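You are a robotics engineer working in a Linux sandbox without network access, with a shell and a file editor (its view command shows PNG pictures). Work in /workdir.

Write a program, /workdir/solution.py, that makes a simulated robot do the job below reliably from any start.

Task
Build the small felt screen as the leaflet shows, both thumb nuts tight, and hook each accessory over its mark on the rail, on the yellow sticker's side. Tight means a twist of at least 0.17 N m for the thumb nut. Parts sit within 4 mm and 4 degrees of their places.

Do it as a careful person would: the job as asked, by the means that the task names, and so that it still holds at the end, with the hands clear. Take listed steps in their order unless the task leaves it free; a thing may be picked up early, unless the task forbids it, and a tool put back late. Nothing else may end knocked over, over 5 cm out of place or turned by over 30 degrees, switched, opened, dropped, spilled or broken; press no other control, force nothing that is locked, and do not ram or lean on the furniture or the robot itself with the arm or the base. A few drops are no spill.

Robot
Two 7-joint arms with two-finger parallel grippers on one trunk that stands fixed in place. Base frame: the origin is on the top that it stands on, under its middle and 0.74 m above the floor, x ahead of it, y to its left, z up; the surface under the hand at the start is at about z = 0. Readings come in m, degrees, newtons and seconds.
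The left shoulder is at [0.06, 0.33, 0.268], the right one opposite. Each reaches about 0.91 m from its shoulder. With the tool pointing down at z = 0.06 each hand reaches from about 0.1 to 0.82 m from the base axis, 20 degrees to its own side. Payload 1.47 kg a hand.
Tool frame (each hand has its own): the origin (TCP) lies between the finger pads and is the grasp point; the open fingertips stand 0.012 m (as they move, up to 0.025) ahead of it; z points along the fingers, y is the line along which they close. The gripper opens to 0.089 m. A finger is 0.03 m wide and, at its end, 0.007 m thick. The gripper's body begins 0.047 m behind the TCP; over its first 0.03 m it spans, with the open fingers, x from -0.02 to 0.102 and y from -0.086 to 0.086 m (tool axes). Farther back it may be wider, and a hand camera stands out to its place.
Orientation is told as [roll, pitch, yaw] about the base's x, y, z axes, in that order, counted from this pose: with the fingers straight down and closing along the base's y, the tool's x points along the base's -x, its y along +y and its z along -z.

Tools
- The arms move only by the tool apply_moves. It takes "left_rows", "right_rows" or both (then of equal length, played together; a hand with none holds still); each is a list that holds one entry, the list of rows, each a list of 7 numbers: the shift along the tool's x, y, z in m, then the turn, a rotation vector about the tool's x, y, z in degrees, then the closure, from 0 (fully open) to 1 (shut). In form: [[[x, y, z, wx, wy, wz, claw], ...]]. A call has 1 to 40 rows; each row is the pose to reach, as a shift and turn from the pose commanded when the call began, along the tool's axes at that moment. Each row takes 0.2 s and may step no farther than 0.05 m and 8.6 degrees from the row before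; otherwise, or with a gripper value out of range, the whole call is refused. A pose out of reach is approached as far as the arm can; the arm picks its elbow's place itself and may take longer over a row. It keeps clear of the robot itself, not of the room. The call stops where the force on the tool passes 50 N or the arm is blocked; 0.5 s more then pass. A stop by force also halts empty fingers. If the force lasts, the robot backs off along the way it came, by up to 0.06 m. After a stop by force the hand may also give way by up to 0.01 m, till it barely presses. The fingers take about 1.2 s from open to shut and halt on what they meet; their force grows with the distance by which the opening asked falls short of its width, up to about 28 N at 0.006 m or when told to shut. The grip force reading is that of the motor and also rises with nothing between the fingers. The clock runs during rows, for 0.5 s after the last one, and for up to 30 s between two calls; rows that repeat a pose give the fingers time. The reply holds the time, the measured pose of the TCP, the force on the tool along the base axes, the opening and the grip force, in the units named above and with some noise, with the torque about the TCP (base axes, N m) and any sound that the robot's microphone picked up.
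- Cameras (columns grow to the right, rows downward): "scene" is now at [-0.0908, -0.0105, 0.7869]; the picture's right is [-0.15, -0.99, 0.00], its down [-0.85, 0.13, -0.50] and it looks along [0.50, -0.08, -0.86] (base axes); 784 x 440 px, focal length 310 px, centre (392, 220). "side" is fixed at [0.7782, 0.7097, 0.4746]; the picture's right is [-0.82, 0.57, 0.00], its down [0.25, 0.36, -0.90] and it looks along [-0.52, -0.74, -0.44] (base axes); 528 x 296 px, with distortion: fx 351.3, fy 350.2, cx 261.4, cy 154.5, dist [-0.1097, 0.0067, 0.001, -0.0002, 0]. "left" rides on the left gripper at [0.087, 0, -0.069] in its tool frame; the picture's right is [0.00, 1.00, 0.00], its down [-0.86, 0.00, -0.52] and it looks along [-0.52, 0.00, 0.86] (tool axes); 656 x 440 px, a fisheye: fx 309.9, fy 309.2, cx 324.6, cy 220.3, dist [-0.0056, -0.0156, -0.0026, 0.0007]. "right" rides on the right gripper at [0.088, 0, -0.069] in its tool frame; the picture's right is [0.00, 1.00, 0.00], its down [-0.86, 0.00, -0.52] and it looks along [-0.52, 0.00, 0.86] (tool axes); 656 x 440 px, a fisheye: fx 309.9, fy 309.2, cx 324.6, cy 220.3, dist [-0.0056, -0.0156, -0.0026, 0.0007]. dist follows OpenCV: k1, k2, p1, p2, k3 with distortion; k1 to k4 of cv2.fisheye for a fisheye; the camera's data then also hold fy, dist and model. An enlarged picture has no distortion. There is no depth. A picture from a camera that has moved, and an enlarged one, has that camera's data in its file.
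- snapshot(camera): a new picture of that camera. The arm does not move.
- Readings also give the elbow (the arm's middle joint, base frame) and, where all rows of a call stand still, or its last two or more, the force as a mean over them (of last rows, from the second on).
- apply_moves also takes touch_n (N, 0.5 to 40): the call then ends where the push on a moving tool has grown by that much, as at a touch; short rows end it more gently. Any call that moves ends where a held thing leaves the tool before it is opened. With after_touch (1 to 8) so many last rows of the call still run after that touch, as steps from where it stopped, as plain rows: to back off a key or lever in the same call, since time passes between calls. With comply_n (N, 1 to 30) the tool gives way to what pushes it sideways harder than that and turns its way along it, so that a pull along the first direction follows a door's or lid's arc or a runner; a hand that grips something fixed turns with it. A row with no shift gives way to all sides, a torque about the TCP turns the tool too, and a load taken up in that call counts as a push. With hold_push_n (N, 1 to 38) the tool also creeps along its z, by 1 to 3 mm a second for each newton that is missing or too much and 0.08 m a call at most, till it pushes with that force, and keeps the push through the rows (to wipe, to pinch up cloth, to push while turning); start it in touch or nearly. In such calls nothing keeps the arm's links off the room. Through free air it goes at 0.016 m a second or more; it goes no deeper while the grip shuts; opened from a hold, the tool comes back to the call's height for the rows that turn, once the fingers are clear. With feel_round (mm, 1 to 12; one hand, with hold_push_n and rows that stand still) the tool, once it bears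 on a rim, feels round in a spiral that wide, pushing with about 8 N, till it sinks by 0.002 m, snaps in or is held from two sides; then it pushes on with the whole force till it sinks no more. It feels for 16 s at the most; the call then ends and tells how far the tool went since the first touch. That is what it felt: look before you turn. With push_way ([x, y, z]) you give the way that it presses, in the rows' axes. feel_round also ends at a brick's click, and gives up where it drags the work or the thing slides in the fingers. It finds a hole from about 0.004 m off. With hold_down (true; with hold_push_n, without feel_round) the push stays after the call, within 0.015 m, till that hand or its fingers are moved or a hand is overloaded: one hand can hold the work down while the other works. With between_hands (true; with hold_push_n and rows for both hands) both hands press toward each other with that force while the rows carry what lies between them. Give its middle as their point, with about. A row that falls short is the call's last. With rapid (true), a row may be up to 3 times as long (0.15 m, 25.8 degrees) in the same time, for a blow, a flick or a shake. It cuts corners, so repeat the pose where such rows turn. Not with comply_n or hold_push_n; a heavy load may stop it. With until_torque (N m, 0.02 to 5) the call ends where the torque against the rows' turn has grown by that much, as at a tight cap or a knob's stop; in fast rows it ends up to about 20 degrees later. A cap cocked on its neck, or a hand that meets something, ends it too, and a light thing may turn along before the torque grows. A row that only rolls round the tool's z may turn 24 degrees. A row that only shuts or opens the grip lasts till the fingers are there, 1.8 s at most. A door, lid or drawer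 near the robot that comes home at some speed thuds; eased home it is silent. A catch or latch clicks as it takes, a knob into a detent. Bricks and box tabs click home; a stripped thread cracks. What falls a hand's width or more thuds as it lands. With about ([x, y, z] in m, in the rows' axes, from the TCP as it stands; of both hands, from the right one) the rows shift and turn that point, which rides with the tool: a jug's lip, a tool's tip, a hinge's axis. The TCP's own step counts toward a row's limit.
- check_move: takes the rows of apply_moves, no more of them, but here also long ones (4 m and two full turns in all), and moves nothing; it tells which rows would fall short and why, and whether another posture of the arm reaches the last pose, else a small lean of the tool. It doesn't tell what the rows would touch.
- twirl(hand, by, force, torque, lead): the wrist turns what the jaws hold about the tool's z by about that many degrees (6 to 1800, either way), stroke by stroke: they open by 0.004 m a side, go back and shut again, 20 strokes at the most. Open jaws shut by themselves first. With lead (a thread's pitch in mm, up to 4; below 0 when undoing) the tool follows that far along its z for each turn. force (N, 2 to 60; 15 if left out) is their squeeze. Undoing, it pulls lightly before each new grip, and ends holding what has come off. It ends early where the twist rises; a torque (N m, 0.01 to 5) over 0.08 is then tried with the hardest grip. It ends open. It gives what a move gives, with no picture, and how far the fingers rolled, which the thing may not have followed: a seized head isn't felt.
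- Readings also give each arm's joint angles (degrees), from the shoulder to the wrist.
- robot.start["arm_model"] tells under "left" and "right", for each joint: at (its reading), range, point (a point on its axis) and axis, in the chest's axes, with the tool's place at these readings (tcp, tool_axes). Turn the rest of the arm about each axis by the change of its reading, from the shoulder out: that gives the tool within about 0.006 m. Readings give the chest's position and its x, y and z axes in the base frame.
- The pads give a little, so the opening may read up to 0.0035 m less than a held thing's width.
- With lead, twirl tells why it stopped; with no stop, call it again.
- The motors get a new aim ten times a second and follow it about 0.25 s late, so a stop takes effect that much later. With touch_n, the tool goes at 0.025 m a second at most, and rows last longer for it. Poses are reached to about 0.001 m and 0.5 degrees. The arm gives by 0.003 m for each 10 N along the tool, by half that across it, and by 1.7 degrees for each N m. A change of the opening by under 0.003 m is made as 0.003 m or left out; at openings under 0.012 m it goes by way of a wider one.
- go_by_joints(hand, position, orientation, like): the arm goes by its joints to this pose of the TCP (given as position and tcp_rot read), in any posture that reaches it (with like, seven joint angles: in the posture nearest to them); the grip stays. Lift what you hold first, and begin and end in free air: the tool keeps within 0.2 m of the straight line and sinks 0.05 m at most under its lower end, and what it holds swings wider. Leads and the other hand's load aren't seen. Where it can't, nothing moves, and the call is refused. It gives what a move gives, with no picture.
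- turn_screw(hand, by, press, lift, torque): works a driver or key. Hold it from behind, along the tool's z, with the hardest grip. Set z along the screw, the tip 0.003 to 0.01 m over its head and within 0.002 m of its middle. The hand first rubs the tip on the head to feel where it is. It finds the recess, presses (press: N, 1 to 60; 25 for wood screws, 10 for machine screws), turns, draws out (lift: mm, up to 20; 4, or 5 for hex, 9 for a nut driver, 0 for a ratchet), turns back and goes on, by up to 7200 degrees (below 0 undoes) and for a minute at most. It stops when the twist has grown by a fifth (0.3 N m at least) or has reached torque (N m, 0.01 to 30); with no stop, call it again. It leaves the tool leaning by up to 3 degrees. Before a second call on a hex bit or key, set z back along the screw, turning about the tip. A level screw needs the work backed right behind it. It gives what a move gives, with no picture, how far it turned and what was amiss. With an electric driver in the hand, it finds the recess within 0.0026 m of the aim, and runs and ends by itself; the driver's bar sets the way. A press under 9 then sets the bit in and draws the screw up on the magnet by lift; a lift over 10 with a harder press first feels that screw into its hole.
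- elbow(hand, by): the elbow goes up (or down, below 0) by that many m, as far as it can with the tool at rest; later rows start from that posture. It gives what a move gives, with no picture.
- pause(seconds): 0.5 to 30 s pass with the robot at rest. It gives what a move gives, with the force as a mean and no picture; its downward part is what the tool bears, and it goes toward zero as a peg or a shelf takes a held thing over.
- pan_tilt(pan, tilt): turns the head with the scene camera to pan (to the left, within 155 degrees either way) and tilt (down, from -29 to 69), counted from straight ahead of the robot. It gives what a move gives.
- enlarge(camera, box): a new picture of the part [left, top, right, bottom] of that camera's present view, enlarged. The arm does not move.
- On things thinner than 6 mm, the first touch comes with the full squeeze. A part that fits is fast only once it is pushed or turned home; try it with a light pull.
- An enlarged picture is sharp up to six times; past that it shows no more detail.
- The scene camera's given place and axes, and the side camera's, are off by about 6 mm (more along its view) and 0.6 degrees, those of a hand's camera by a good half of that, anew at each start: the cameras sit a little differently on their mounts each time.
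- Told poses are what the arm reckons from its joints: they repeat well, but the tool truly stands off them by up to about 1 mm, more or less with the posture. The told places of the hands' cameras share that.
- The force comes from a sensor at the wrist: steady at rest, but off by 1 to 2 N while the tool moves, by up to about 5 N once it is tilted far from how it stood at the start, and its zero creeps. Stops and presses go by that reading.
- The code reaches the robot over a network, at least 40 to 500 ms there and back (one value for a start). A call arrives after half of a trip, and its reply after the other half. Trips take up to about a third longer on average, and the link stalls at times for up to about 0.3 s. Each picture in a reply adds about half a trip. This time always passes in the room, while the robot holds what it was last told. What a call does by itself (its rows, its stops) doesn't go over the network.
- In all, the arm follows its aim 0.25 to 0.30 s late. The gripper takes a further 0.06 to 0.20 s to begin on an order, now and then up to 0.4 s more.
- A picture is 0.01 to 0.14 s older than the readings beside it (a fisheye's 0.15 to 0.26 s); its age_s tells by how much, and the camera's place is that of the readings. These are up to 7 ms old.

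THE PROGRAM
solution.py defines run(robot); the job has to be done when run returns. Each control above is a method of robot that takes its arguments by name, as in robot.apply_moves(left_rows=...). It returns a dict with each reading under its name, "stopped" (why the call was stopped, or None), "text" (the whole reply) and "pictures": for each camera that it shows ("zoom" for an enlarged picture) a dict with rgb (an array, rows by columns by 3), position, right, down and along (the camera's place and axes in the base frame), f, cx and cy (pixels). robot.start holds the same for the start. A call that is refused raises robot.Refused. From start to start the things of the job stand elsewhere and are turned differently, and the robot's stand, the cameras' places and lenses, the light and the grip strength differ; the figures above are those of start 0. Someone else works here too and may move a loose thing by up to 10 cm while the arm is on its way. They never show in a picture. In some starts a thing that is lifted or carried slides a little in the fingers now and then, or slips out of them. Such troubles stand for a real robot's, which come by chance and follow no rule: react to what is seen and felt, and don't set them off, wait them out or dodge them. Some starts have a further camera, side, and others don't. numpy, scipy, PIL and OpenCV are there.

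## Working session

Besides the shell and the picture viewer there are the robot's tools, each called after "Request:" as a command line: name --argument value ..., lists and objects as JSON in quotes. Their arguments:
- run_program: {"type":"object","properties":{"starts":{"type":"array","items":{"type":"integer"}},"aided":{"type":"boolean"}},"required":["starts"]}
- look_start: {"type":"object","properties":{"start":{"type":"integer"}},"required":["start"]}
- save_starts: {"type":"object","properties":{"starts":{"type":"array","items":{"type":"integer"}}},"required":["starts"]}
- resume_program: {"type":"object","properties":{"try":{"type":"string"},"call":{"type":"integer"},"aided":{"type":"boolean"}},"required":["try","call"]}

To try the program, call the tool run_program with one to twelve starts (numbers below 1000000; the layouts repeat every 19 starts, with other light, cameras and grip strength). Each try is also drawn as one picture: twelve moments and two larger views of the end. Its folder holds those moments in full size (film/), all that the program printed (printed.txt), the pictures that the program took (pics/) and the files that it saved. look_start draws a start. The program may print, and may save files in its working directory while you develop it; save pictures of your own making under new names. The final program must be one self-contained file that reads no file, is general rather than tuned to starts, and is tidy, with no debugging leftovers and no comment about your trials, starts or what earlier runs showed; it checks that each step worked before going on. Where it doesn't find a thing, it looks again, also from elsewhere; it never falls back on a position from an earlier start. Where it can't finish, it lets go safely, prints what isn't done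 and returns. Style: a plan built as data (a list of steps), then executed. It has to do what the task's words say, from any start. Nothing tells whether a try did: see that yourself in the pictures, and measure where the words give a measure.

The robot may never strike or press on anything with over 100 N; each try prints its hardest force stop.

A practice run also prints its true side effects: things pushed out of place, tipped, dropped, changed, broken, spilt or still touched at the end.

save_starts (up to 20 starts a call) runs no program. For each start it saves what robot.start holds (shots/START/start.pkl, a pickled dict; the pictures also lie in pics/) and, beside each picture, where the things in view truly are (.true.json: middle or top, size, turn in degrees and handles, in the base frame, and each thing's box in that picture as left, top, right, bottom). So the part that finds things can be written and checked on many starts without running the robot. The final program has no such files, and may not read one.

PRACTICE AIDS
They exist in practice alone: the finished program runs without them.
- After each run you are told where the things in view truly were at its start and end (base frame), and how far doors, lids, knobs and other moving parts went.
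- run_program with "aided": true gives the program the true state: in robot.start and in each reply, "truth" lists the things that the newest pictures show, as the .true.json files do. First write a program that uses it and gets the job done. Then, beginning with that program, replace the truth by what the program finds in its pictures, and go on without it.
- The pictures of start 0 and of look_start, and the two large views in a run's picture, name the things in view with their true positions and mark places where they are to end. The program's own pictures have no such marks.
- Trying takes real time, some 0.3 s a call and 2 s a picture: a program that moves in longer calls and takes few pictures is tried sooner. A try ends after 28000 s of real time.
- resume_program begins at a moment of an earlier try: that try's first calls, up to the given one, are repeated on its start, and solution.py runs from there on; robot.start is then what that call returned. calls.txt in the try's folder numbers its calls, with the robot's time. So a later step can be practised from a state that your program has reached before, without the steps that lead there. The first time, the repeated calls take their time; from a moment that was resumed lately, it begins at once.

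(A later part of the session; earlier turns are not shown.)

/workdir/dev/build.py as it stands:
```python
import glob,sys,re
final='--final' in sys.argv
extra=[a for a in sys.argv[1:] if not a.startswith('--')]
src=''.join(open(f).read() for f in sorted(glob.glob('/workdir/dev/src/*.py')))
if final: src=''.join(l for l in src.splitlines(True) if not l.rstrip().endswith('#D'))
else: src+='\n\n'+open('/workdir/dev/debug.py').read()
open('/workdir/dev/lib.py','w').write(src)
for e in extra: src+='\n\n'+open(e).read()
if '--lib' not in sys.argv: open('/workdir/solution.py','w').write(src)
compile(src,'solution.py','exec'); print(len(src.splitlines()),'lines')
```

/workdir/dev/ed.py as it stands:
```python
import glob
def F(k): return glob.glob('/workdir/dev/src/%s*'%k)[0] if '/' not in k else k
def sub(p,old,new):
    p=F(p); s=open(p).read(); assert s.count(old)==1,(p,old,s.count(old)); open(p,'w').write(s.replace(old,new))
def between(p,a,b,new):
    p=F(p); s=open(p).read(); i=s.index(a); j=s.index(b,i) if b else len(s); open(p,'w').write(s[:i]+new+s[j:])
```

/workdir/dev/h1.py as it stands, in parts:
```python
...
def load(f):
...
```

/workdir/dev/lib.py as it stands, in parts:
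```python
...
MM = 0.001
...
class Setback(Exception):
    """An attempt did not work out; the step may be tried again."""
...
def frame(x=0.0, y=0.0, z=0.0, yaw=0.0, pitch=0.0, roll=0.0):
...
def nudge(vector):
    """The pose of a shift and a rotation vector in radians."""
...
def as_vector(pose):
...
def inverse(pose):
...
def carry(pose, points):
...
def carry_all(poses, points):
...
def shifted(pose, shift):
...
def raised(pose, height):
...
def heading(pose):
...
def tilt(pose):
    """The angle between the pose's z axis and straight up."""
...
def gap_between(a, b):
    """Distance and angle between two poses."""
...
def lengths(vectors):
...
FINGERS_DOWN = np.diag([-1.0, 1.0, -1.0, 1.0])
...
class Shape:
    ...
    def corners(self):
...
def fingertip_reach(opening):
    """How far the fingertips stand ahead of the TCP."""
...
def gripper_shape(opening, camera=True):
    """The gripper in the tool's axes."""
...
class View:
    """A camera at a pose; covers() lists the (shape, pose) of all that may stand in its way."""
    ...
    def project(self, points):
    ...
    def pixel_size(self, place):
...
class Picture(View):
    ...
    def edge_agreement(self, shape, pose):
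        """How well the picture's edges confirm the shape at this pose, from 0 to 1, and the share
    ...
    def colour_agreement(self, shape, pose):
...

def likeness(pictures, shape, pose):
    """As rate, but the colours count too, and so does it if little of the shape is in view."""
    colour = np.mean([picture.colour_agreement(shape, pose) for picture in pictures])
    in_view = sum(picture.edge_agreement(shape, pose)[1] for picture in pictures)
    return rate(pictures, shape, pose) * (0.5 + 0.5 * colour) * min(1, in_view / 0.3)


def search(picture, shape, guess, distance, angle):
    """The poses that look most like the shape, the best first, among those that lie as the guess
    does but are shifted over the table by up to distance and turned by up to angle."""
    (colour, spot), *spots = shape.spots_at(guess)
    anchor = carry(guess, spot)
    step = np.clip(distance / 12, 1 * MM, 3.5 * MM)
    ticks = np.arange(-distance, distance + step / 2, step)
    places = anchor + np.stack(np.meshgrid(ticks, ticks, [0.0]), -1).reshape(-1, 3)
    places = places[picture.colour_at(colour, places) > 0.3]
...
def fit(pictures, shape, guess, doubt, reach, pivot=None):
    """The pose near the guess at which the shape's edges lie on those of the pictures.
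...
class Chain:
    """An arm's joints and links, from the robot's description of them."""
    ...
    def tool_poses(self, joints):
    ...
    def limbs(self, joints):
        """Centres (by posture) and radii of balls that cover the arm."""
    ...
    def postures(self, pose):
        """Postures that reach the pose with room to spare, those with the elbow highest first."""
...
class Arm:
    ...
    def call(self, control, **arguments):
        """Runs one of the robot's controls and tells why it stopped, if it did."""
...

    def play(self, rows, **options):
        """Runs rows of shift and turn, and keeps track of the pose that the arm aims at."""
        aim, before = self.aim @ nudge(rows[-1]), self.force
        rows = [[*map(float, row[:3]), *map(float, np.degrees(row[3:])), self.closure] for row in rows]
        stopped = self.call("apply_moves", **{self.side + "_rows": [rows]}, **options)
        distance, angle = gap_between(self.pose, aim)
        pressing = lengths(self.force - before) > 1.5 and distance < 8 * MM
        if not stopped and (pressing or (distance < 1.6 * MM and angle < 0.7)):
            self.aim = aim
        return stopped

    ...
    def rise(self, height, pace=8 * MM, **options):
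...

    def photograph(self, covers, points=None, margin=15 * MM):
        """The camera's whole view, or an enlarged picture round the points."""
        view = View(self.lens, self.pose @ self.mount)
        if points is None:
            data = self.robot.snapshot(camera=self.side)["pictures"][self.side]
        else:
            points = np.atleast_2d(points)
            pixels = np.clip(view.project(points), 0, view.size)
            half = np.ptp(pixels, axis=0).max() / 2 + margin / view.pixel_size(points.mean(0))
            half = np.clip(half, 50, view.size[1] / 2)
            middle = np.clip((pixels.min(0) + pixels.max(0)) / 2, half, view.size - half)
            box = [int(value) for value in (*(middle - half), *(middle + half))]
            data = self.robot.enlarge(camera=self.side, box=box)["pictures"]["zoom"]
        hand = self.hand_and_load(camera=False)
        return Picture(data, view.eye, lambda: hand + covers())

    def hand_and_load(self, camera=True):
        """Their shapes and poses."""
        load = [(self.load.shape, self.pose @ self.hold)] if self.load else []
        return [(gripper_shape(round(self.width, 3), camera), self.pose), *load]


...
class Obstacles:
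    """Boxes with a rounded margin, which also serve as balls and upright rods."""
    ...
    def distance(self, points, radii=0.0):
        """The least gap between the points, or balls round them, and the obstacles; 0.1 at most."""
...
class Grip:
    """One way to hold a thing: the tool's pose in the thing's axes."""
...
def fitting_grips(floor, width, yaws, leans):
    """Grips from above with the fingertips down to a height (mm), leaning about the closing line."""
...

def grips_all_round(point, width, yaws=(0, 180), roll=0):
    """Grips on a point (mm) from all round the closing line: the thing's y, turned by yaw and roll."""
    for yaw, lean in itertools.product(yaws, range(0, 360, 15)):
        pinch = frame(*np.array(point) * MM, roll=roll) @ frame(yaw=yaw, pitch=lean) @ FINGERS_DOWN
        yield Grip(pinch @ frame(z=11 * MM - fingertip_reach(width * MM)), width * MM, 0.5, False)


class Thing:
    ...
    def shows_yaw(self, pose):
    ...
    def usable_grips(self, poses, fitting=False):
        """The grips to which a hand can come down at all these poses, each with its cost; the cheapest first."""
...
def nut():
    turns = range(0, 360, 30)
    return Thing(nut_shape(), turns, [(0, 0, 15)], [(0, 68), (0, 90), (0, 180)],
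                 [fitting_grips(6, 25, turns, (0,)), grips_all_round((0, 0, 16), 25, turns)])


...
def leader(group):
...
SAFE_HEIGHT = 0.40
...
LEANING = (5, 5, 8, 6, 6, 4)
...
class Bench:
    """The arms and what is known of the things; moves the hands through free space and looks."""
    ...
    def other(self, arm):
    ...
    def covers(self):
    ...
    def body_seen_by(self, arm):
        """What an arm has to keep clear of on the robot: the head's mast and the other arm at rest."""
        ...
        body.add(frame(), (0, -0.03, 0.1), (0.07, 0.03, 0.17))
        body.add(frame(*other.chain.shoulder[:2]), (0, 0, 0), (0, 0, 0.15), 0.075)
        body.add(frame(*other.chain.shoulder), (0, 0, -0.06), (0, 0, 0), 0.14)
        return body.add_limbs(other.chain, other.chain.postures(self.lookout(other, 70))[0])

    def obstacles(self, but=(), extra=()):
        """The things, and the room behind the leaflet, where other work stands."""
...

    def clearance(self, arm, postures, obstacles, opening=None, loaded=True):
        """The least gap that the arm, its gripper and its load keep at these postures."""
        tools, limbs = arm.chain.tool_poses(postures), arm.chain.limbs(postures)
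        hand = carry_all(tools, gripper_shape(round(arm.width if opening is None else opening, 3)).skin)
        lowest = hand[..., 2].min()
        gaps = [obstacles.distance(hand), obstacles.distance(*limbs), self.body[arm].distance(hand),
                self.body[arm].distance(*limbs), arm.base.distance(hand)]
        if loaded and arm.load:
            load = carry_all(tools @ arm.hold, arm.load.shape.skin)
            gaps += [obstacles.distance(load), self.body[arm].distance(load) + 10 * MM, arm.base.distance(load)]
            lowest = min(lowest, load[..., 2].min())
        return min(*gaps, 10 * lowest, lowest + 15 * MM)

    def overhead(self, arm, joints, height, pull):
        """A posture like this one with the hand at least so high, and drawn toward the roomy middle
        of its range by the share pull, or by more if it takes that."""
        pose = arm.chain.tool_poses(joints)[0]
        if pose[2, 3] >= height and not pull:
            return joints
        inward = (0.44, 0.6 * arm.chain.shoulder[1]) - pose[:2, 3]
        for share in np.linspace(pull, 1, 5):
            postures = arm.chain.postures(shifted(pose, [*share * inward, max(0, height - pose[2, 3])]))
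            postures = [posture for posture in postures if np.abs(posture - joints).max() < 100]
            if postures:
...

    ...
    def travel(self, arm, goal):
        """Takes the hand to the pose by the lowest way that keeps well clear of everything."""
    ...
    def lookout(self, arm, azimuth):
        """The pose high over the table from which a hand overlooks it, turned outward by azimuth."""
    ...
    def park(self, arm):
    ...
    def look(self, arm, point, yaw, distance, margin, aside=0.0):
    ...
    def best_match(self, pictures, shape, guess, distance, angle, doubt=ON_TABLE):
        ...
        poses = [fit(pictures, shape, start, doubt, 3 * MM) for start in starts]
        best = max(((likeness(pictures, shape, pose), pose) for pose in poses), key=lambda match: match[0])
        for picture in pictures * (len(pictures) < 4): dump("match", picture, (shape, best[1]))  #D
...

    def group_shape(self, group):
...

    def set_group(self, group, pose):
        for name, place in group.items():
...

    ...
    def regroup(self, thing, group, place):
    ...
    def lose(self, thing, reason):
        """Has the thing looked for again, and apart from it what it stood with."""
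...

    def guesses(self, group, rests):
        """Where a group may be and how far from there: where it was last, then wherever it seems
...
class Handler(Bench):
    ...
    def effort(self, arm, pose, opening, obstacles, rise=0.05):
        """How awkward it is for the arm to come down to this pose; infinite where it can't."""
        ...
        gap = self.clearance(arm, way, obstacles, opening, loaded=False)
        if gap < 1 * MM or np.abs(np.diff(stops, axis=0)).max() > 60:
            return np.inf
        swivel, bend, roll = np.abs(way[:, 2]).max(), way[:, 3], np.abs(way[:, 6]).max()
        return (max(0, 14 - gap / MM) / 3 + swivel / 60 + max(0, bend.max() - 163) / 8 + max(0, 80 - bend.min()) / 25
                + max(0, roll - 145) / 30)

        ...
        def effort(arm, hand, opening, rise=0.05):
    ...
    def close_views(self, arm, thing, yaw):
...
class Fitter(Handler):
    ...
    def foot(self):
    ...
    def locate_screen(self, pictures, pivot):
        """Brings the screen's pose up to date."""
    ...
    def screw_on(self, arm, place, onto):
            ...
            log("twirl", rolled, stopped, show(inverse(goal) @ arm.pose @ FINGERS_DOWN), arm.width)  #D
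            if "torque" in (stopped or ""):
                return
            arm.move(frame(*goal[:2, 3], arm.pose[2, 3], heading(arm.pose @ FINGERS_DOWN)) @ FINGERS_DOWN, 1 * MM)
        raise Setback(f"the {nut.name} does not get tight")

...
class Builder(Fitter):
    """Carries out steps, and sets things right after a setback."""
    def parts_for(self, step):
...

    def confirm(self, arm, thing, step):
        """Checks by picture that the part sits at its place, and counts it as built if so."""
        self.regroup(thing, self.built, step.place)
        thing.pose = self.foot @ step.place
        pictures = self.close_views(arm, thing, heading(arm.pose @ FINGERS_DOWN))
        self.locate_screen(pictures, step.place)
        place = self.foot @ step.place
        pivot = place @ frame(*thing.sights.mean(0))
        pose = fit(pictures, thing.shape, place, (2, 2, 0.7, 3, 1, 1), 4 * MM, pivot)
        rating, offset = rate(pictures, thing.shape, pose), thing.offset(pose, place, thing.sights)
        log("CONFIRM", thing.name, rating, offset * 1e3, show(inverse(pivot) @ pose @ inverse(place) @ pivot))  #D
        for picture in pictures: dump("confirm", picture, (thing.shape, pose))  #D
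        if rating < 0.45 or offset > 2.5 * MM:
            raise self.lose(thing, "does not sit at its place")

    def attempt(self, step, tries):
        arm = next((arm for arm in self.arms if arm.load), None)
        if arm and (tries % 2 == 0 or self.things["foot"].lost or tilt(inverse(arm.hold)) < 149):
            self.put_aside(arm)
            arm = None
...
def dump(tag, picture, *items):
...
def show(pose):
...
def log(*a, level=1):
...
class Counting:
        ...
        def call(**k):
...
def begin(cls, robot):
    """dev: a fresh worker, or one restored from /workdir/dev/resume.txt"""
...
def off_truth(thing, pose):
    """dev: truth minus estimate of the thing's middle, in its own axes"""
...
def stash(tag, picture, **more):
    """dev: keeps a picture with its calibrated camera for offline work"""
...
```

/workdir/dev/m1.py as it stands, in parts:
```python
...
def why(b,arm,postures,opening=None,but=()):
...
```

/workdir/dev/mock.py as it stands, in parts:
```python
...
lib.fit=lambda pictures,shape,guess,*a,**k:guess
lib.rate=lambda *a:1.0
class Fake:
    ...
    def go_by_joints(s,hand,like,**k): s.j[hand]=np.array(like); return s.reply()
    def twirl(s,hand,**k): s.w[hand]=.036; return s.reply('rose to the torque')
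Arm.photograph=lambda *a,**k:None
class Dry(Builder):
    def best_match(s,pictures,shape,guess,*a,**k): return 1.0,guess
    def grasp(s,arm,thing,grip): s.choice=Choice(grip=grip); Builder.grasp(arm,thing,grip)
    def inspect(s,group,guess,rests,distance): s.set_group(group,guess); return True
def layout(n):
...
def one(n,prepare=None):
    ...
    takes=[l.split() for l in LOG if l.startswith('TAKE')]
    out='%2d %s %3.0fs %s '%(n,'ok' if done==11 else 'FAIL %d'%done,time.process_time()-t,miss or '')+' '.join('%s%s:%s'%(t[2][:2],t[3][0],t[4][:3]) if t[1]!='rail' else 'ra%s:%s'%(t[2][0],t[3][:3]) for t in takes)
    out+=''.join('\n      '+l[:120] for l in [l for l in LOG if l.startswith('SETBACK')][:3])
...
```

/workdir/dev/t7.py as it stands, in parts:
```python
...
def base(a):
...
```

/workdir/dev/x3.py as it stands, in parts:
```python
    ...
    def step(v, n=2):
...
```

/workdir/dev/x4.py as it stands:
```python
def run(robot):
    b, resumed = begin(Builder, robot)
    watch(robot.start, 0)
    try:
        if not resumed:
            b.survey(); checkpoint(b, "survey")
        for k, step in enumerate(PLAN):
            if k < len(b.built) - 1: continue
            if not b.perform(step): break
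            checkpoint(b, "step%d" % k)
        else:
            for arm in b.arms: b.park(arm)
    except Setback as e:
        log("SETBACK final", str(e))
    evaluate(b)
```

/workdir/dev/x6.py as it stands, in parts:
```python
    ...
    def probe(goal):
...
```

```bash
cd /workdir/dev && cat > m2.py <<'E'
from m1 import *
Bench.travel=orig
def prep(b,k,step):
    if k!=6: return
    th=b.parts_for(step)[0]; print('nut',show(th.pose),'goal',show(b.foot@step.place),'foot',show(b.foot))
    ob=b.obstacles([th])
    for name,pose in (('pick',th.pose),('goal',b.foot@step.place)):
      for cost,g in th.usable_grips([pose],name=='goal'):
        for a in b.arms:
            h=pose@g.pose; e=b.effort(a,h,g.opening,ob); ps=a.chain.postures(h)
            if e<99 or (g.for_fitting and len(ps)): print(name,a.side,'lean %d yaw %d'%(180-tilt(h),heading(h)),g.for_fitting,'cost %.1f eff %.1f'%(cost,e),why(b,a,ps[:1],g.opening,[th]))
    raise SystemExit
one(12,prep)
E
python3 build.py --lib x4.py >/dev/null; python3 m2.py | cut -c1-170 | head -90
```

```text
nut (203.0 234.0 0.0 | 0.00 0.00 -122.00) goal (174.1 -162.4 179.0 | 0.00 0.00 -97.00) foot (180.0 -12.0 0.0 | 0.00 0.00 -97.00)
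pick right lean 0 yaw 58 True cost 0.0 eff inf [('body3', -18), ('all', -18), ('body3/L', -17)]
pick right lean 0 yaw 88 True cost 0.0 eff inf [('body3', -30), ('all', -30), ('body3/L', -17)]
pick right lean 0 yaw 118 True cost 0.0 eff inf [('body3', -30), ('all', -30), ('body3/L', -17)]
pick right lean 0 yaw 148 True cost 0.0 eff inf [('body3', -43), ('all', -43), ('body3/L', -17)]
pick right lean 0 yaw 178 True cost 0.0 eff inf [('body3', -26), ('all', -26), ('body3/L', -17)]
pick right lean 0 yaw -151 True cost 0.0 eff inf [('body3', -29), ('all', -29), ('body3/L', -17)]
pick right lean 0 yaw -122 True cost 0.0 eff inf [('body3', -18), ('all', -18), ('body3/L', -17)]
pick right lean 0 yaw -91 True cost 0.0 eff inf [('body0/L', -43), ('all', -43), ('body3', -30)]
pick right lean 0 yaw -32 True cost 0.0 eff inf [('body3/L', -17), ('all', -17), ('body3', -12)]
pick right lean 0 yaw -1 True cost 0.0 eff inf [('body3', -22), ('all', -22), ('body3/L', -17)]
pick right lean 0 yaw 27 True cost 0.0 eff inf [('body3', -29), ('all', -29), ('body3/L', -17)]
pick right lean 0 yaw -62 True cost 0.0 eff inf [('body3', -20), ('all', -20), ('body3/L', -17)]
goal right lean 0 yaw -66 True cost 0.0 eff 2.4 [('rail', 6), ('all', 6), ('second post', 15)]
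goal left lean 0 yaw -66 True cost 0.0 eff 4.3 [('body3', 1), ('all', 1), ('rail', 6)]
goal right lean 0 yaw 83 True cost 0.0 eff 0.9 [('rail', 11), ('all', 11), ('second post', 16)]
goal left lean 0 yaw 83 True cost 0.0 eff 3.5 [('body3', 4), ('all', 4), ('rail', 11)]
goal right lean 0 yaw 113 True cost 0.0 eff 2.4 [('rail', 6), ('all', 6), ('second post', 15)]
goal left lean 0 yaw 113 True cost 0.0 eff 5.6 [('body3', 1), ('all', 1), ('rail', 6)]
goal right lean 0 yaw 143 True cost 0.0 eff 2.4 [('rail', 6), ('all', 6), ('second post', 15)]
goal left lean 0 yaw 143 True cost 0.0 eff inf [('body3', -3), ('all', -3), ('rail', 6)]
goal right lean 0 yaw 173 True cost 0.0 eff 2.4 [('rail', 6), ('all', 6), ('second post', 16)]
goal left lean 0 yaw 173 True cost 0.0 eff 4.2 [('body3', 1), ('all', 1), ('rail', 6)]
goal right lean 0 yaw -157 True cost 0.0 eff 2.5 [('rail', 6), ('all', 6), ('second post', 15)]
goal left lean 0 yaw -157 True cost 0.0 eff inf [('body3', -27), ('all', -27), ('body6', -8)]
goal right lean 0 yaw -126 True cost 0.0 eff inf [('all', -5), ('rail', 6), ('second post', 15)]
goal left lean 0 yaw -126 True cost 0.0 eff inf [('body3', -50), ('all', -50), ('body5', -14)]
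goal right lean 0 yaw -97 True cost 0.0 eff 1.8 [('all', 9), ('rail', 11), ('second post', 16)]
goal left lean 0 yaw -97 True cost 0.0 eff inf [('body3', -35), ('all', -35), ('rail', 11)]
goal right lean 0 yaw -7 True cost 0.0 eff 2.4 [('rail', 6), ('all', 6), ('second post', 16)]
goal left lean 0 yaw -7 True cost 0.0 eff 4.0 [('body3', 2), ('all', 2), ('rail', 6)]
goal right lean 0 yaw 23 True cost 0.0 eff 2.4 [('rail', 6), ('all', 6), ('second post', 15)]
goal left lean 0 yaw 23 True cost 0.0 eff 2.5 [('body3', 6), ('all', 6), ('rail', 6)]
goal right lean 0 yaw 52 True cost 0.0 eff 2.4 [('rail', 6), ('all', 6), ('second post', 15)]
goal left lean 0 yaw 52 True cost 0.0 eff 2.4 [('rail', 6), ('all', 6), ('body3', 7)]
goal right lean 0 yaw -37 True cost 0.0 eff 2.4 [('rail', 6), ('all', 6), ('second post', 15)]
goal left lean 0 yaw -37 True cost 0.0 eff inf [('body3', -3), ('all', -3), ('rail', 6)]
```

```bash
cd /workdir && cat > dev/x9.py <<'E'
def run(robot):
    import re, pickle
    b, resumed = begin(Builder, robot)
    for arm in b.arms: arm.rise(SAFE_HEIGHT - arm.pose[2, 3], 20 * MM)
    for arm in b.arms: b.park(arm)
    rng = np.random.default_rng(1); data = []
    for arm in b.arms:
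        b.park(b.other(arm))
        b.travel(arm, b.lookout(arm, -30))
        s = np.sign(arm.chain.shoulder[1])
        for k in range(450):
            target = [(0.06, -0.33 * s), (0.06, 0.33 * s), (0, 0)][k % 3]
            while True:
                az = rng.uniform(-110, 110); r = rng.uniform(0.07, 0.24)
                p = frame(*target, rng.choice([0.02, 0.06, 0.12, 0.2, 0.26]), az) @ frame(r)
                lean = rng.choice([0, 0, 14, 28, 45, 60])
                pose = p @ frame(yaw=rng.uniform(-70, 70), pitch=lean) @ frame(yaw=rng.choice([0, 180]) if lean else rng.uniform(0, 360)) @ FINGERS_DOWN
                ps = arm.chain.postures(pose)
                if len(ps) and pose[0, 3] > 0.04 and carry(pose, gripper_shape(0.038).skin)[:, 2].min() > 0: break
            v = as_vector(inverse(arm.aim) @ pose)
            t = robot.check_move(**{arm.side + "_rows": [[[*map(float, v[:3]), *map(float, np.degrees(v[3:])), 0.57]]]})["text"]
            data.append((arm.side, k % 3, pose, t, b.other(arm).joints))
    pickle.dump((data, {k: v for k, v in robot.start.items()}), open("probe.pkl", "wb"))
E
python3 dev/build.py dev/x9.py
```

```text
2126 lines
```

Request:
run_program --starts '[12]'

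```text
start 12: the program ran to its end; ended at 214 s after 924 calls; force stops 0; side effects: none; picture: runs/030_start12/film.png
truly, at the start (base frame, m): screen foot middle [0.18, -0.012, 0.016], turned -97.0 degrees; grooved post middle [0.428, -0.372, 0.101], turned -114.0 degrees; grooved post middle [0.492, -0.401, 0.101], turned -114.0 degrees; grey felt panel middle [0.364, -0.269, 0.045], turned -2.0 degrees; blue felt panel middle [0.365, -0.221, 0.045], turned -2.0 degrees; top rail middle [0.371, -0.012, 0.007], turned -92.0 degrees; pen cup middle [0.281, 0.227, 0.047], turned -44.0 degrees; card pocket middle [0.394, 0.224, 0.034], turned 70.0 degrees; clip dish middle [0.335, 0.329, 0.027], turned 123.0 degrees; headset hook middle [0.499, 0.341, 0.037], turned -12.0 degrees; thumb nut middle [0.203, 0.234, 0.011], turned -122.0 degrees; thumb nut middle [0.483, 0.089, 0.011], turned 69.0 degrees; leaflet middle [0.67, -0.061, 0.133], turned -92.0 degrees; panel holder middle [0.364, -0.245, 0.014], turned -92.0 degrees; post holder middle [0.46, -0.386, 0.014], turned -114.0 degrees
truly, at the end (base frame, m): screen foot middle [0.18, -0.012, 0.016], turned -97.0 degrees; grooved post middle [0.428, -0.372, 0.101], turned -114.0 degrees; grooved post middle [0.492, -0.401, 0.101], turned -114.0 degrees; grey felt panel middle [0.364, -0.269, 0.045], turned -2.0 degrees; blue felt panel middle [0.365, -0.221, 0.045], turned -2.0 degrees; top rail middle [0.371, -0.012, 0.007], turned -92.0 degrees; pen cup middle [0.281, 0.227, 0.047], turned -44.0 degrees; card pocket middle [0.394, 0.224, 0.034], turned 70.0 degrees; clip dish middle [0.335, 0.329, 0.027], turned 123.0 degrees; headset hook middle [0.499, 0.341, 0.037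], turned -12.0 degrees; thumb nut middle [0.203, 0.234, 0.011], turned -122.0 degrees; thumb nut middle [0.483, 0.089, 0.011], turned 69.0 degrees
```

```bash
cd /workdir/dev && cat > p1.py <<'E'
from mock import *
import re,collections
data,start=pickle.load(open('/workdir/runs/030_start12/probe.pkl','rb'))
b=Builder(Fake(start)); A={a.side:a for a in b.arms}
rows=[]
for side,k,pose,t,oj in data:
    a=A[side]; ok="every row is in reach" in t or "another posture of the arm reaches" in t
    skin=carry(pose,gripper_shape(.038).skin); ps=a.chain.postures(pose)
    c=[b.other(a).chain.shoulder[:2],a.chain.shoulder[:2],np.zeros(2)][k]
    rows.append(dict(side=side,k=k,ok=ok,pose=pose,skin=skin,ps=ps,c=c,t=t,oj=oj,cl=max(b.clearance(a,p,Obstacles(),.038) if skin[:,2].min()>.03 else min(b.body[a].distance(skin),b.body[a].distance(*a.chain.limbs(p)),a.base.distance(skin)) for p in ps)))
if __name__=='__main__':
  for k in range(3):
    R=[r for r in rows if r['k']==k]
    print('target',k,len(R),sum(r['ok'] for r in R))
    for lo in range(-80,60,10):
        S=[r for r in R if lo<=r['cl']*1e3<lo+10]
        if S: print('   clearance',lo,'ok',sum(r['ok'] for r in S),'of',len(S))
  import matplotlib; 
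E
python3 p1.py 2>&1 | tail -50
```

```text
target 0 300 128
   clearance -80 ok 2 of 29
   clearance -70 ok 2 of 17
   clearance -60 ok 7 of 25
   clearance -50 ok 9 of 24
   clearance -40 ok 7 of 16
   clearance -30 ok 8 of 17
   clearance -20 ok 12 of 19
   clearance -10 ok 12 of 15
   clearance 0 ok 20 of 20
   clearance 10 ok 13 of 13
   clearance 20 ok 10 of 10
   clearance 30 ok 8 of 8
   clearance 40 ok 9 of 9
   clearance 50 ok 6 of 6
target 1 300 235
   clearance -80 ok 1 of 4
   clearance -70 ok 0 of 8
   clearance -60 ok 1 of 15
   clearance -50 ok 0 of 17
   clearance -40 ok 6 of 13
   clearance -30 ok 16 of 24
   clearance -20 ok 7 of 9
   clearance -10 ok 19 of 21
   clearance 0 ok 24 of 24
   clearance 10 ok 20 of 20
   clearance 20 ok 28 of 28
   clearance 30 ok 18 of 18
   clearance 40 ok 34 of 34
   clearance 50 ok 12 of 12
target 2 300 248
   clearance -80 ok 0 of 1
   clearance -70 ok 0 of 3
   clearance -60 ok 1 of 7
   clearance -50 ok 2 of 11
   clearance -40 ok 10 of 16
   clearance -30 ok 16 of 23
   clearance -20 ok 12 of 13
   clearance -10 ok 13 of 16
   clearance 0 ok 27 of 27
   clearance 10 ok 22 of 23
   clearance 20 ok 19 of 19
   clearance 30 ok 29 of 29
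   clearance 40 ok 25 of 25
   clearance 50 ok 11 of 11
Traceback (most recent call last):
  File "/workdir/dev/p1.py", line 18, in <module>
    import matplotlib;
    ^^^^^^^^^^^^^^^^^
ModuleNotFoundError: No module named 'matplotlib'
```

```bash
cd /workdir/dev && cat > p2.py <<'E'
from p1 import *
from scipy.optimize import differential_evolution
print(collections.Counter((r['k'],re.search(r'row 1: ([^;]*)',r['t']).group(1)[:40]) for r in rows if not r['ok']).most_common(12))
P=np.array([(0,0,0),(0,0,-.04),(0,0,-.08),(0,0,-.13),(0,0,-.18),(0,0,-.25),(.09,0,-.08)])
for k in range(3):
    R=[r for r in rows if r['k']==k and r['cl']<.04]
    pts=np.array([carry(r['pose'],P)-(*r['c'],0) for r in R]); ok=np.array([r['ok'] for r in R])
    def gap(x):
        z=pts[...,2]; d=np.hypot(lengths(pts[...,:2]),np.maximum(z-x[7],0))
        d2=lengths(pts-(0,0,.268))-x[8]
        return (np.minimum(d,d2)-x[:7]).min(1)
    f=lambda x:np.log1p(np.exp(np.clip(-gap(x)*(2*ok-1)/.003,-30,6))).sum()
    res=differential_evolution(f,[(0,.2)]*7+[(0.05,.8),(-.05,.06)],seed=1,maxiter=250,popsize=12,tol=1e-4)
    g=gap(res.x); print(k,len(R),(res.x*1e3).round(),'wrong',((g>0)!=ok).sum(),np.sort((g[(g>0)!=ok]*1e3).round()))
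    if k==1:
        for pose in (frame(.1512,.2848,.071,-30,45,180),frame(.1559,.2815,.0817,-30.3,42.8,180)):
            p=carry(pose,P)-(.06,.33,0); print((lengths(p[:,:2])*1e3).round(),(p[:,2]*1e3).round())
E
python3 p2.py 2>&1 | tail -20
```

```text
[((0, 'the arm would meet the other arm'), 159), ((1, "the arm would meet the robot's body"), 65), ((2, 'the arm would meet the other arm'), 44), ((0, "the arm would meet the robot's body"), 13), ((2, "the arm would meet the robot's body"), 7), ((2, 'joint 2 at its end (1 is at the shoulder'), 1)]
0 282 [108. 134. 138. 102.  89. 116.  11. 391.  53.] wrong 26 [-53. -37. -16. -14.  -9.  -6.  -5.  -4.  -3.  -2.  -1.   0.   0.   0.
   1.   3.  10.  16.  17.  25.  34.  35.  39.  83.  88.  97.]
1 205 [102. 112.  72. 127. 141.  78.  74. 319.   2.] wrong 14 [-12.  -7.  -6.  -1.   0.   1.   4.   4.   4.  12.  14.  59.  68.  96.]
[102. 130. 158. 194. 229. 278. 222.] [ 71.  99. 128. 163. 198. 248.  64.]
[107. 135. 162. 196. 230. 277. 228.] [ 82. 111. 140. 177. 214. 265.  79.]
2 203 [ 37.  89.  47.  71. 130.  25.  69.  86. -50.] wrong 50 [  1.  42.  44.  46.  59.  60.  74.  76.  77.  78.  88.  90.  97. 106.
 109. 111. 113. 114. 117. 127. 127. 130. 132. 135. 139. 143. 144. 144.
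 146. 147. 156. 158. 160. 170. 172. 172. 173. 175. 175. 176. 177. 184.
 187. 189. 191. 192. 195. 197. 198. 210.]
```

```bash
cd /workdir/dev && cat > m2.py <<'E'
from m1 import *
Bench.travel=orig
def prep(b,k,step):
    if k!=6: return
    th=b.parts_for(step)[0]; ob=b.obstacles([th]); a=b.arms[1]
    for lean in (6,10,15,22,30):
      for az in range(-90,91,15):
        for flip in (0,180):
            h=th.pose[:3,3]; h=frame(*h[:2],.016)@frame(yaw=az,pitch=lean)@frame(yaw=flip)@FINGERS_DOWN@frame(z=-.0136)
            ps=a.chain.postures(h)
            if len(ps):
                w=why(b,a,ps[:1],.038,[th])
                if w[0][1]>-6: print(lean,az,flip,'eff %.1f'%b.effort(a,h,.038,ob),ps[0].round()[[3,5,6]],w)
    raise SystemExit
one(12,prep)
E
python3 m2.py | cut -c1-170 | head -70; python3 -c "
from mock import *
s=pickle.load(open('/workdir/shots/12/start.pkl','rb')); print(Chain(s,'left').limits.T)"
```

```text
15 -45 0 eff inf [175.  42. 164.] [('pen cup', -3), ('all', -3), ('first post', -2)]
15 -30 0 eff inf [ 173.   46. -156.] [('pen cup', 0), ('all', 0), ('first post', 11)]
15 -30 180 eff inf [174.  41.   2.] [('pen cup', -4), ('all', -4), ('first post', 11)]
15 -15 0 eff inf [ 175.   41. -159.] [('pen cup', 0), ('all', 0), ('first post', 14)]
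15 -15 180 eff inf [175.  41.  10.] [('pen cup', -3), ('all', -3), ('first post', 14)]
15 0 0 eff inf [ 175.   43. -137.] [('pen cup', 0), ('all', 0), ('first post', 18)]
15 0 180 eff inf [175.  43.   8.] [('pen cup', -2), ('all', -2), ('first post', 18)]
22 -30 0 eff inf [ 168.   48. -164.] [('pen cup', -4), ('all', -4), ('first post', 6)]
22 -15 0 eff inf [ 169.   46. -166.] [('pen cup', -3), ('all', -3), ('first post', 13)]
22 0 0 eff inf [ 170.   45. -159.] [('pen cup', -3), ('all', -3), ('first post', 19)]
[[-175. -116. -175.   -3. -175.  -95. -175.]
 [ 175.  118.  175.  181.  175.  178.  175.]]
```

```bash
cd /workdir/dev && cat > e1.py <<'E'
from ed import *
between('30','def likeness(','def search(','''def likeness(pictures, shape, pose):
    """How much the pictures look like the shape at the pose by edges and colours, from 0 to 1.
    Each may put it a little elsewhere, as the arm's readings are not exact."""
    ratings, shares = np.transpose([
        picture.edge_agreement(shape, fit([picture], shape, pose, (0.4, 0.4, 0.4, 0.1, 0.1, 0.2), 1 * MM))
        for picture in pictures])
    colours = [0.5 + 0.5 * picture.colour_agreement(shape, pose) for picture in pictures]
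    return float(ratings * colours @ shares / max(shares.sum(), 0.35 * len(pictures)))


''')
between('40','    def photograph(','    def hand_and_load','''    def may_reach(self, pose):
        """Asks the robot whether it would let the hand go to the pose."""
        rows = self.rows([as_vector(inverse(self.aim) @ pose)])
        text = self.robot.check_move(**rows)["text"]
        return "every row is in reach" in text or "another posture of the arm reaches" in text

    def photograph(self, covers, points=None, margin=15 * MM):
        """An enlarged picture round the points, or the whole view if they fill much of it."""
        view, half = View(self.lens, self.pose @ self.mount), np.inf
        if points is not None:
            points = np.atleast_2d(points)
            pixels = np.clip(view.project(points), 0, view.size)
            half = max(np.ptp(pixels, axis=0).max() / 2 + margin / view.pixel_size(points.mean(0)), 50)
        if half > 150:
            data = self.robot.snapshot(camera=self.side)["pictures"][self.side]
        else:
            middle = np.clip((pixels.min(0) + pixels.max(0)) / 2, half, view.size - half)
            box = [int(value) for value in (*(middle - half), *(middle + half))]
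            data = self.robot.enlarge(camera=self.side, box=box)["pictures"]["zoom"]
        hand = self.hand_and_load(camera=False)
        return Picture(data, view.eye, lambda: hand + covers())

''')
between('40','    def play(','        distance, angle = gap_between(self.pose, aim)','''    def rows(self, vectors):
        return {self.side + "_rows": [[[*map(float, vector[:3]), *map(float, np.degrees(vector[3:])), self.closure]
                                       for vector in vectors]]}

    def play(self, vectors, **options):
        """Runs rows of shift and turn, and keeps track of the pose that the arm aims at."""
        aim, before = self.aim @ nudge(vectors[-1]), self.force
        stopped = self.call("apply_moves", **self.rows(vectors), **options)
''')
sub('45','def grips_all_round(point, width, yaws=(0, 180), roll=0):\n    """Grips on a point (mm) from all round the closing line: the thing\'s y, turned by yaw and roll."""',
 'def grips_all_round(point, width, yaws=(0, 180), roll=0, depth=11):\n    """Grips on a point from all round the closing line, which is the thing\'s y turned by yaw and\n    roll, with the fingertips past the point by depth; all in mm."""')
sub('45','''        yield Grip(pinch @ frame(z=11 * MM - fingertip_reach(width * MM)), width * MM, 0.5, False)''',
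'''        yield Grip(pinch @ frame(z=depth * MM - fingertip_reach(width * MM)), width * MM, 2 - depth / 7, False)''')
sub('45','''[fitting_grips(6, 25, turns, (0,)), grips_all_round((0, 0, 16), 25, turns)])''',
'''[fitting_grips(6, 25, turns, (0,)), *(grips_all_round((0, 0, 16), 25, turns, 0, d) for d in (11, 3))])''')
sub('50','(0, 0, -0.06), (0, 0, 0), 0.14)','(0, 0, -0.06), (0, 0, 0), 0.12)')
sub('50','(0, 0, 0), (0, 0, 0.15), 0.075)','(0, 0, 0), (0, 0, 0.15), 0.068)')
between('50','    def clearance(','    def overhead(','''    def clearance(self, arm, postures, obstacles, opening=None, loaded=True):
        """The least gap that the arm, its gripper and its load keep at these postures."""
        tools, limbs = arm.chain.tool_poses(postures), arm.chain.limbs(postures)
        hand = carry_all(tools, gripper_shape(round(arm.width if opening is None else opening, 3)).skin)
        lowest = hand[..., 2].min()
        gaps = [obstacles.distance(hand), obstacles.distance(*limbs), self.body[arm].distance(hand),
                self.body[arm].distance(*limbs), arm.base.distance(hand)]
        if loaded and arm.load:
            load = carry_all(tools @ arm.hold, arm.load.shape.skin)
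            gaps += [obstacles.distance(load), self.body[arm].distance(load), arm.base.distance(load)]
            lowest = min(lowest, load[..., 2].min())
        return min(*gaps, 10 * lowest, lowest + 15 * MM)

    def is_barred(self, arm, poses):
        """Whether the robot keeps the hand from one of the poses for being too near to itself."""
        hand = carry_all(np.array(poses), gripper_shape(0.04).skin)
        if min(self.body[arm].distance(hand), arm.base.distance(hand)) > 35 * MM:
            return False
        self.park(self.other(arm))
        return not all(arm.may_reach(pose) for pose in poses)

''')
between('50','    def inspect(','    def guesses(','''    def recognise(self, pictures, group, guess, rests, distance):
        """The rating and the pose of the best match near the guess, lying in any of these ways or leaning."""
        thing, shape = self.things[leader(group)], self.group_shape(group)
        others = self.obstacles([other for other in self.things.values() if other.lost or other.name in group])
        middle = carry(guess, shape.middle)
        starts = [guess] + [shifted(rest, (middle - carry(rest, shape.middle)) * (1, 1, 0))
                            for rest in rests if np.abs(rest[2] - guess[2]).max() > 0.003]
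        matches = [self.best_match(pictures, shape, start, distance, 180 * thing.shows_yaw(start)) for start in starts]
        for _, pose in sorted(matches, key=lambda match: -match[0])[:3 * (len(pictures) > 1)]:
            leaning = fit(pictures, shape, pose, LEANING, 8 * MM, frame(*carry(pose, shape.middle)))
            matches.append((likeness(pictures, shape, leaning) - 0.08, leaning))
        log("recognise", thing.name, np.array([m[0] for m in matches], float))  #D
        return max([(rating * (others.distance(carry(pose, shape.skin)) > -6 * MM), pose) for rating, pose in matches],
                   key=lambda match: match[0] * (1.15 if tilt(match[1]) < 10 else 1))

    def inspect(self, group, pose, rests, distance):
        """Searches round the pose in a wide view, checks the find in a pair of near ones, and tells
        whether the group is there."""
        shape = self.group_shape(group)
        radius = lengths(shape.corners() - shape.middle).max()
        arm = min(self.arms, key=lambda arm: abs(lengths((pose[:3, 3] - arm.chain.shoulder)[:2]) - 0.35))
        for distance, asides in ((distance, [0]), (15 * MM, [-0.35, 0.35])):
            self.set_group(group, pose)
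            self.park(self.other(arm))
            try:
                pictures = [self.look(arm, carry(pose, shape.middle), heading(pose),
                                      np.clip(1.6 * (radius + distance), 0.2, 0.3), radius + distance, aside)
                            for aside in asides]
            except Setback:
                return False
            rating, pose = self.recognise(pictures, group, pose, rests, distance)
            log("INSPECT" + str(len(asides)), leader(group), rating, show(pose), off_truth(self.things[leader(group)], pose @ group[leader(group)]))  #D
            for picture in pictures: dump("inspect", picture, (shape, pose)); stash(leader(group), picture, pose=pose, width=arm.width)  #D
        self.set_group(group, pose)
        return rating > 0.5

''')
sub('50','''        best = max(((likeness(pictures, shape, pose), pose) for pose in poses), key=lambda match: match[0])''',
'''        best = max(((likeness(pictures, shape, pose), pose) for pose in poses), key=lambda match: match[0])''')
sub('50','''    def set_group(self, group, pose):''','''    def set_group(self, group, pose):''')
sub('60','''        if gap < 1 * MM or np.abs(np.diff(stops, axis=0)).max() > 60:
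            return np.inf
''','''        if gap < 1 * MM or np.abs(np.diff(stops, axis=0)).max() > 60:
            return np.inf
        barred = self.is_barred(arm, [pose, raised(pose, min(rise, 0.05))])
''')
sub('60','''+ max(0, roll - 145) / 30)''','''+ max(0, roll - 145) / 30 + 12 * barred)''')
between('70','    def confirm(','    def attempt(','''    def confirm(self, arm, thing, step):
        """Checks by picture that the part sits at its place, in doubt also from another side,
        and counts it as built if so."""
        self.regroup(thing, self.built, step.place)
        thing.pose, yaw, pictures = self.foot @ step.place, heading(arm.pose @ FINGERS_DOWN), []
        for turn in (0, 90):
            pictures += self.close_views(arm, thing, yaw + turn)
            self.locate_screen(pictures, step.place)
            place = self.foot @ step.place
            pivot = place @ frame(*thing.sights.mean(0))
            pose = fit(pictures, thing.shape, place, (2, 2, 0.5, 3, 0.3, 1), 4 * MM, pivot)
            offset = lengths(carry(pose - place, thing.sights)[:, :2]).max()
            log("CONFIRM", thing.name, likeness(pictures, thing.shape, pose), offset * 1e3, show(inverse(pivot) @ pose @ inverse(place) @ pivot))  #D
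            for picture in pictures: dump("confirm", picture, (thing.shape, pose))  #D
            if likeness(pictures, thing.shape, pose) > 0.4 and offset < 2.5 * MM:
                return
        raise self.lose(thing, "does not sit at its place")

''')
sub('70','''            if "torque" in (stopped or ""):
                return
''','''            if "torque" in (stopped or "") and rolled > 1000:
                return
            if "torque" in (stopped or ""):
                arm.call("twirl", hand=arm.side, by=-1800, lead=-1.0)
                break
''')
sub('70','''        raise Setback(f"the {nut.name} does not get tight")''','''        raise self.lose(nut, "does not run down the thread")''')
sub('/workdir/dev/mock.py','''    def twirl(''','''    def check_move(s,**kw):
        k='left' if 'left_rows' in kw else 'right'; r=kw[k+'_rows'][0][-1]; arm=next(a for a in s.b.arms if a.side==k)
        p=arm.aim@nudge(np.r_[r[:3],np.radians(r[3:6])]); s.asked=getattr(s,'asked',0)+1
        return {'text':'every row is in reach' if min(lengths((p[:3,3]-c.shoulder)[:2]) for c in s.ch.values())>.107 else 'no'}
    def twirl(''')
sub('/workdir/dev/mock.py','lib.rate=lambda *a:1.0','lib.rate=lib.likeness=lambda *a:1.0')
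sub('/workdir/dev/mock.py',"time.process_time()-t,miss or '')","time.process_time()-t,miss or getattr(b.robot,'asked',0))")
E
python3 e1.py && python3 build.py x4.py && python3 mock.py
```

```text
2158 lines
 0 ok   4s 36 por:0.0 por:0.0 par:0.0 par:0.0 ral:0.5 nur:0.9 nul:1.5 pol:1.3 cul:1.3 hol:1.3 dir:3.3
 1 ok   5s 70 por:0.6 por:0.7 par:0.1 par:0.0 rar:0.5 nur:0.9 nur:0.9 por:1.3 cur:1.3 hor:1.3 dir:3.7
 2 ok   6s 94 por:0.0 por:0.2 par:0.0 par:0.0 rar:0.6 nur:0.9 nur:1.4 por:6.5 cur:1.3 hor:2.3 dir:4.8
 3 ok  10s 584 por:0.0 por:0.0 pal:0.5 par:4.2 ral:0.5 nur:1.4 nul:6.1 nur:1.3 pol:1.3 cul:1.3 hol:1.4 dil:1.3
 4 ok   6s 62 por:0.0 por:1.0 par:0.0 par:0.0 ral:0.5 nur:0.9 nul:0.9 pol:6.0 cur:1.6 hol:1.3 dil:1.7
 5 ok   6s ['post holder'] por:0.0 por:0.3 par:0.0 par:0.0 rar:2.9 nur:0.9 nul:0.9 pol:1.3 cul:1.3 hol:1.5 dir:2.5 dil:1.3
 6 ok   5s 62 por:0.0 por:1.0 par:0.0 par:0.0 rar:0.5 nur:0.9 nul:1.2 pol:1.3 cul:2.3 hor:1.3 dir:1.3
 7 ok   4s 70 por:1.0 por:0.8 par:0.0 par:0.0 rar:0.5 nul:0.9 nul:0.9 por:1.8 cur:1.3 hol:1.3 dir:1.3
 8 ok   4s ['post holder'] por:0.9 por:2.0 par:0.0 pal:0.0 rar:0.5 nul:0.9 nul:1.0 pol:1.3 cul:1.3 hol:1.3 dil:3.3
 9 ok  10s ['post holder'] por:0.0 por:1.0 par:0.0 par:0.0 ral:0.5 nur:0.9 nur:3.4 nur:1.2 por:2.3 cul:1.3 hor:1.3 dil:5.8
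10 ok  14s 320 por:0.8 por:2.0 par:0.0 par:0.0 rar:0.5 nul:0.9 nul:3.0 nur:0.9 por:3.1 cur:1.3 hor:1.3 dil:1.3
11 ok   8s 100 por:0.3 por:0.9 par:0.0 par:0.0 rar:0.5 nur:1.6 nul:2.5 nur:0.9 por:1.3 cul:4.5 hol:1.3 dil:1.3
12 ok   9s 312 por:0.0 por:0.9 par:0.0 pal:0.0 rar:0.5 nul:0.9 nul:9.1 nur:0.9 pol:2.0 cur:1.3 hol:1.3 dil:2.3
13 ok   3s 12 por:0.0 por:0.0 par:0.3 par:4.2 rar:0.5 nul:0.9 nur:1.2 por:1.3 cul:1.3 hol:3.3 dil:5.4
14 ok   8s 176 por:0.0 por:0.0 par:0.6 par:0.8 rar:0.5 nur:0.9 nur:1.5 nur:0.9 pol:1.3 cul:4.0 hor:1.3 dil:1.3
15 ok   4s 18 por:0.0 por:0.0 par:0.2 par:0.0 rar:0.5 nul:2.2 nur:3.0 por:1.3 cul:1.3 hor:1.3 dir:5.8
16 ok   4s 46 por:0.0 por:0.0 pal:0.1 pal:1.9 ral:0.5 nul:0.9 nul:0.9 por:2.4 cul:1.3 hol:1.9 dil:1.3
17 ok   4s 50 por:0.0 por:0.1 pal:0.0 pal:1.0 ral:0.5 nul:0.9 nur:3.6 pol:1.3 cul:1.3 hol:1.3 dil:4.4
18 ok   4s ['post holder'] por:0.1 por:0.9 par:0.0 par:1.0 ral:0.5 nur:0.9 nur:0.9 por:3.3 cul:1.3 hor:1.3 dir:1.3
```

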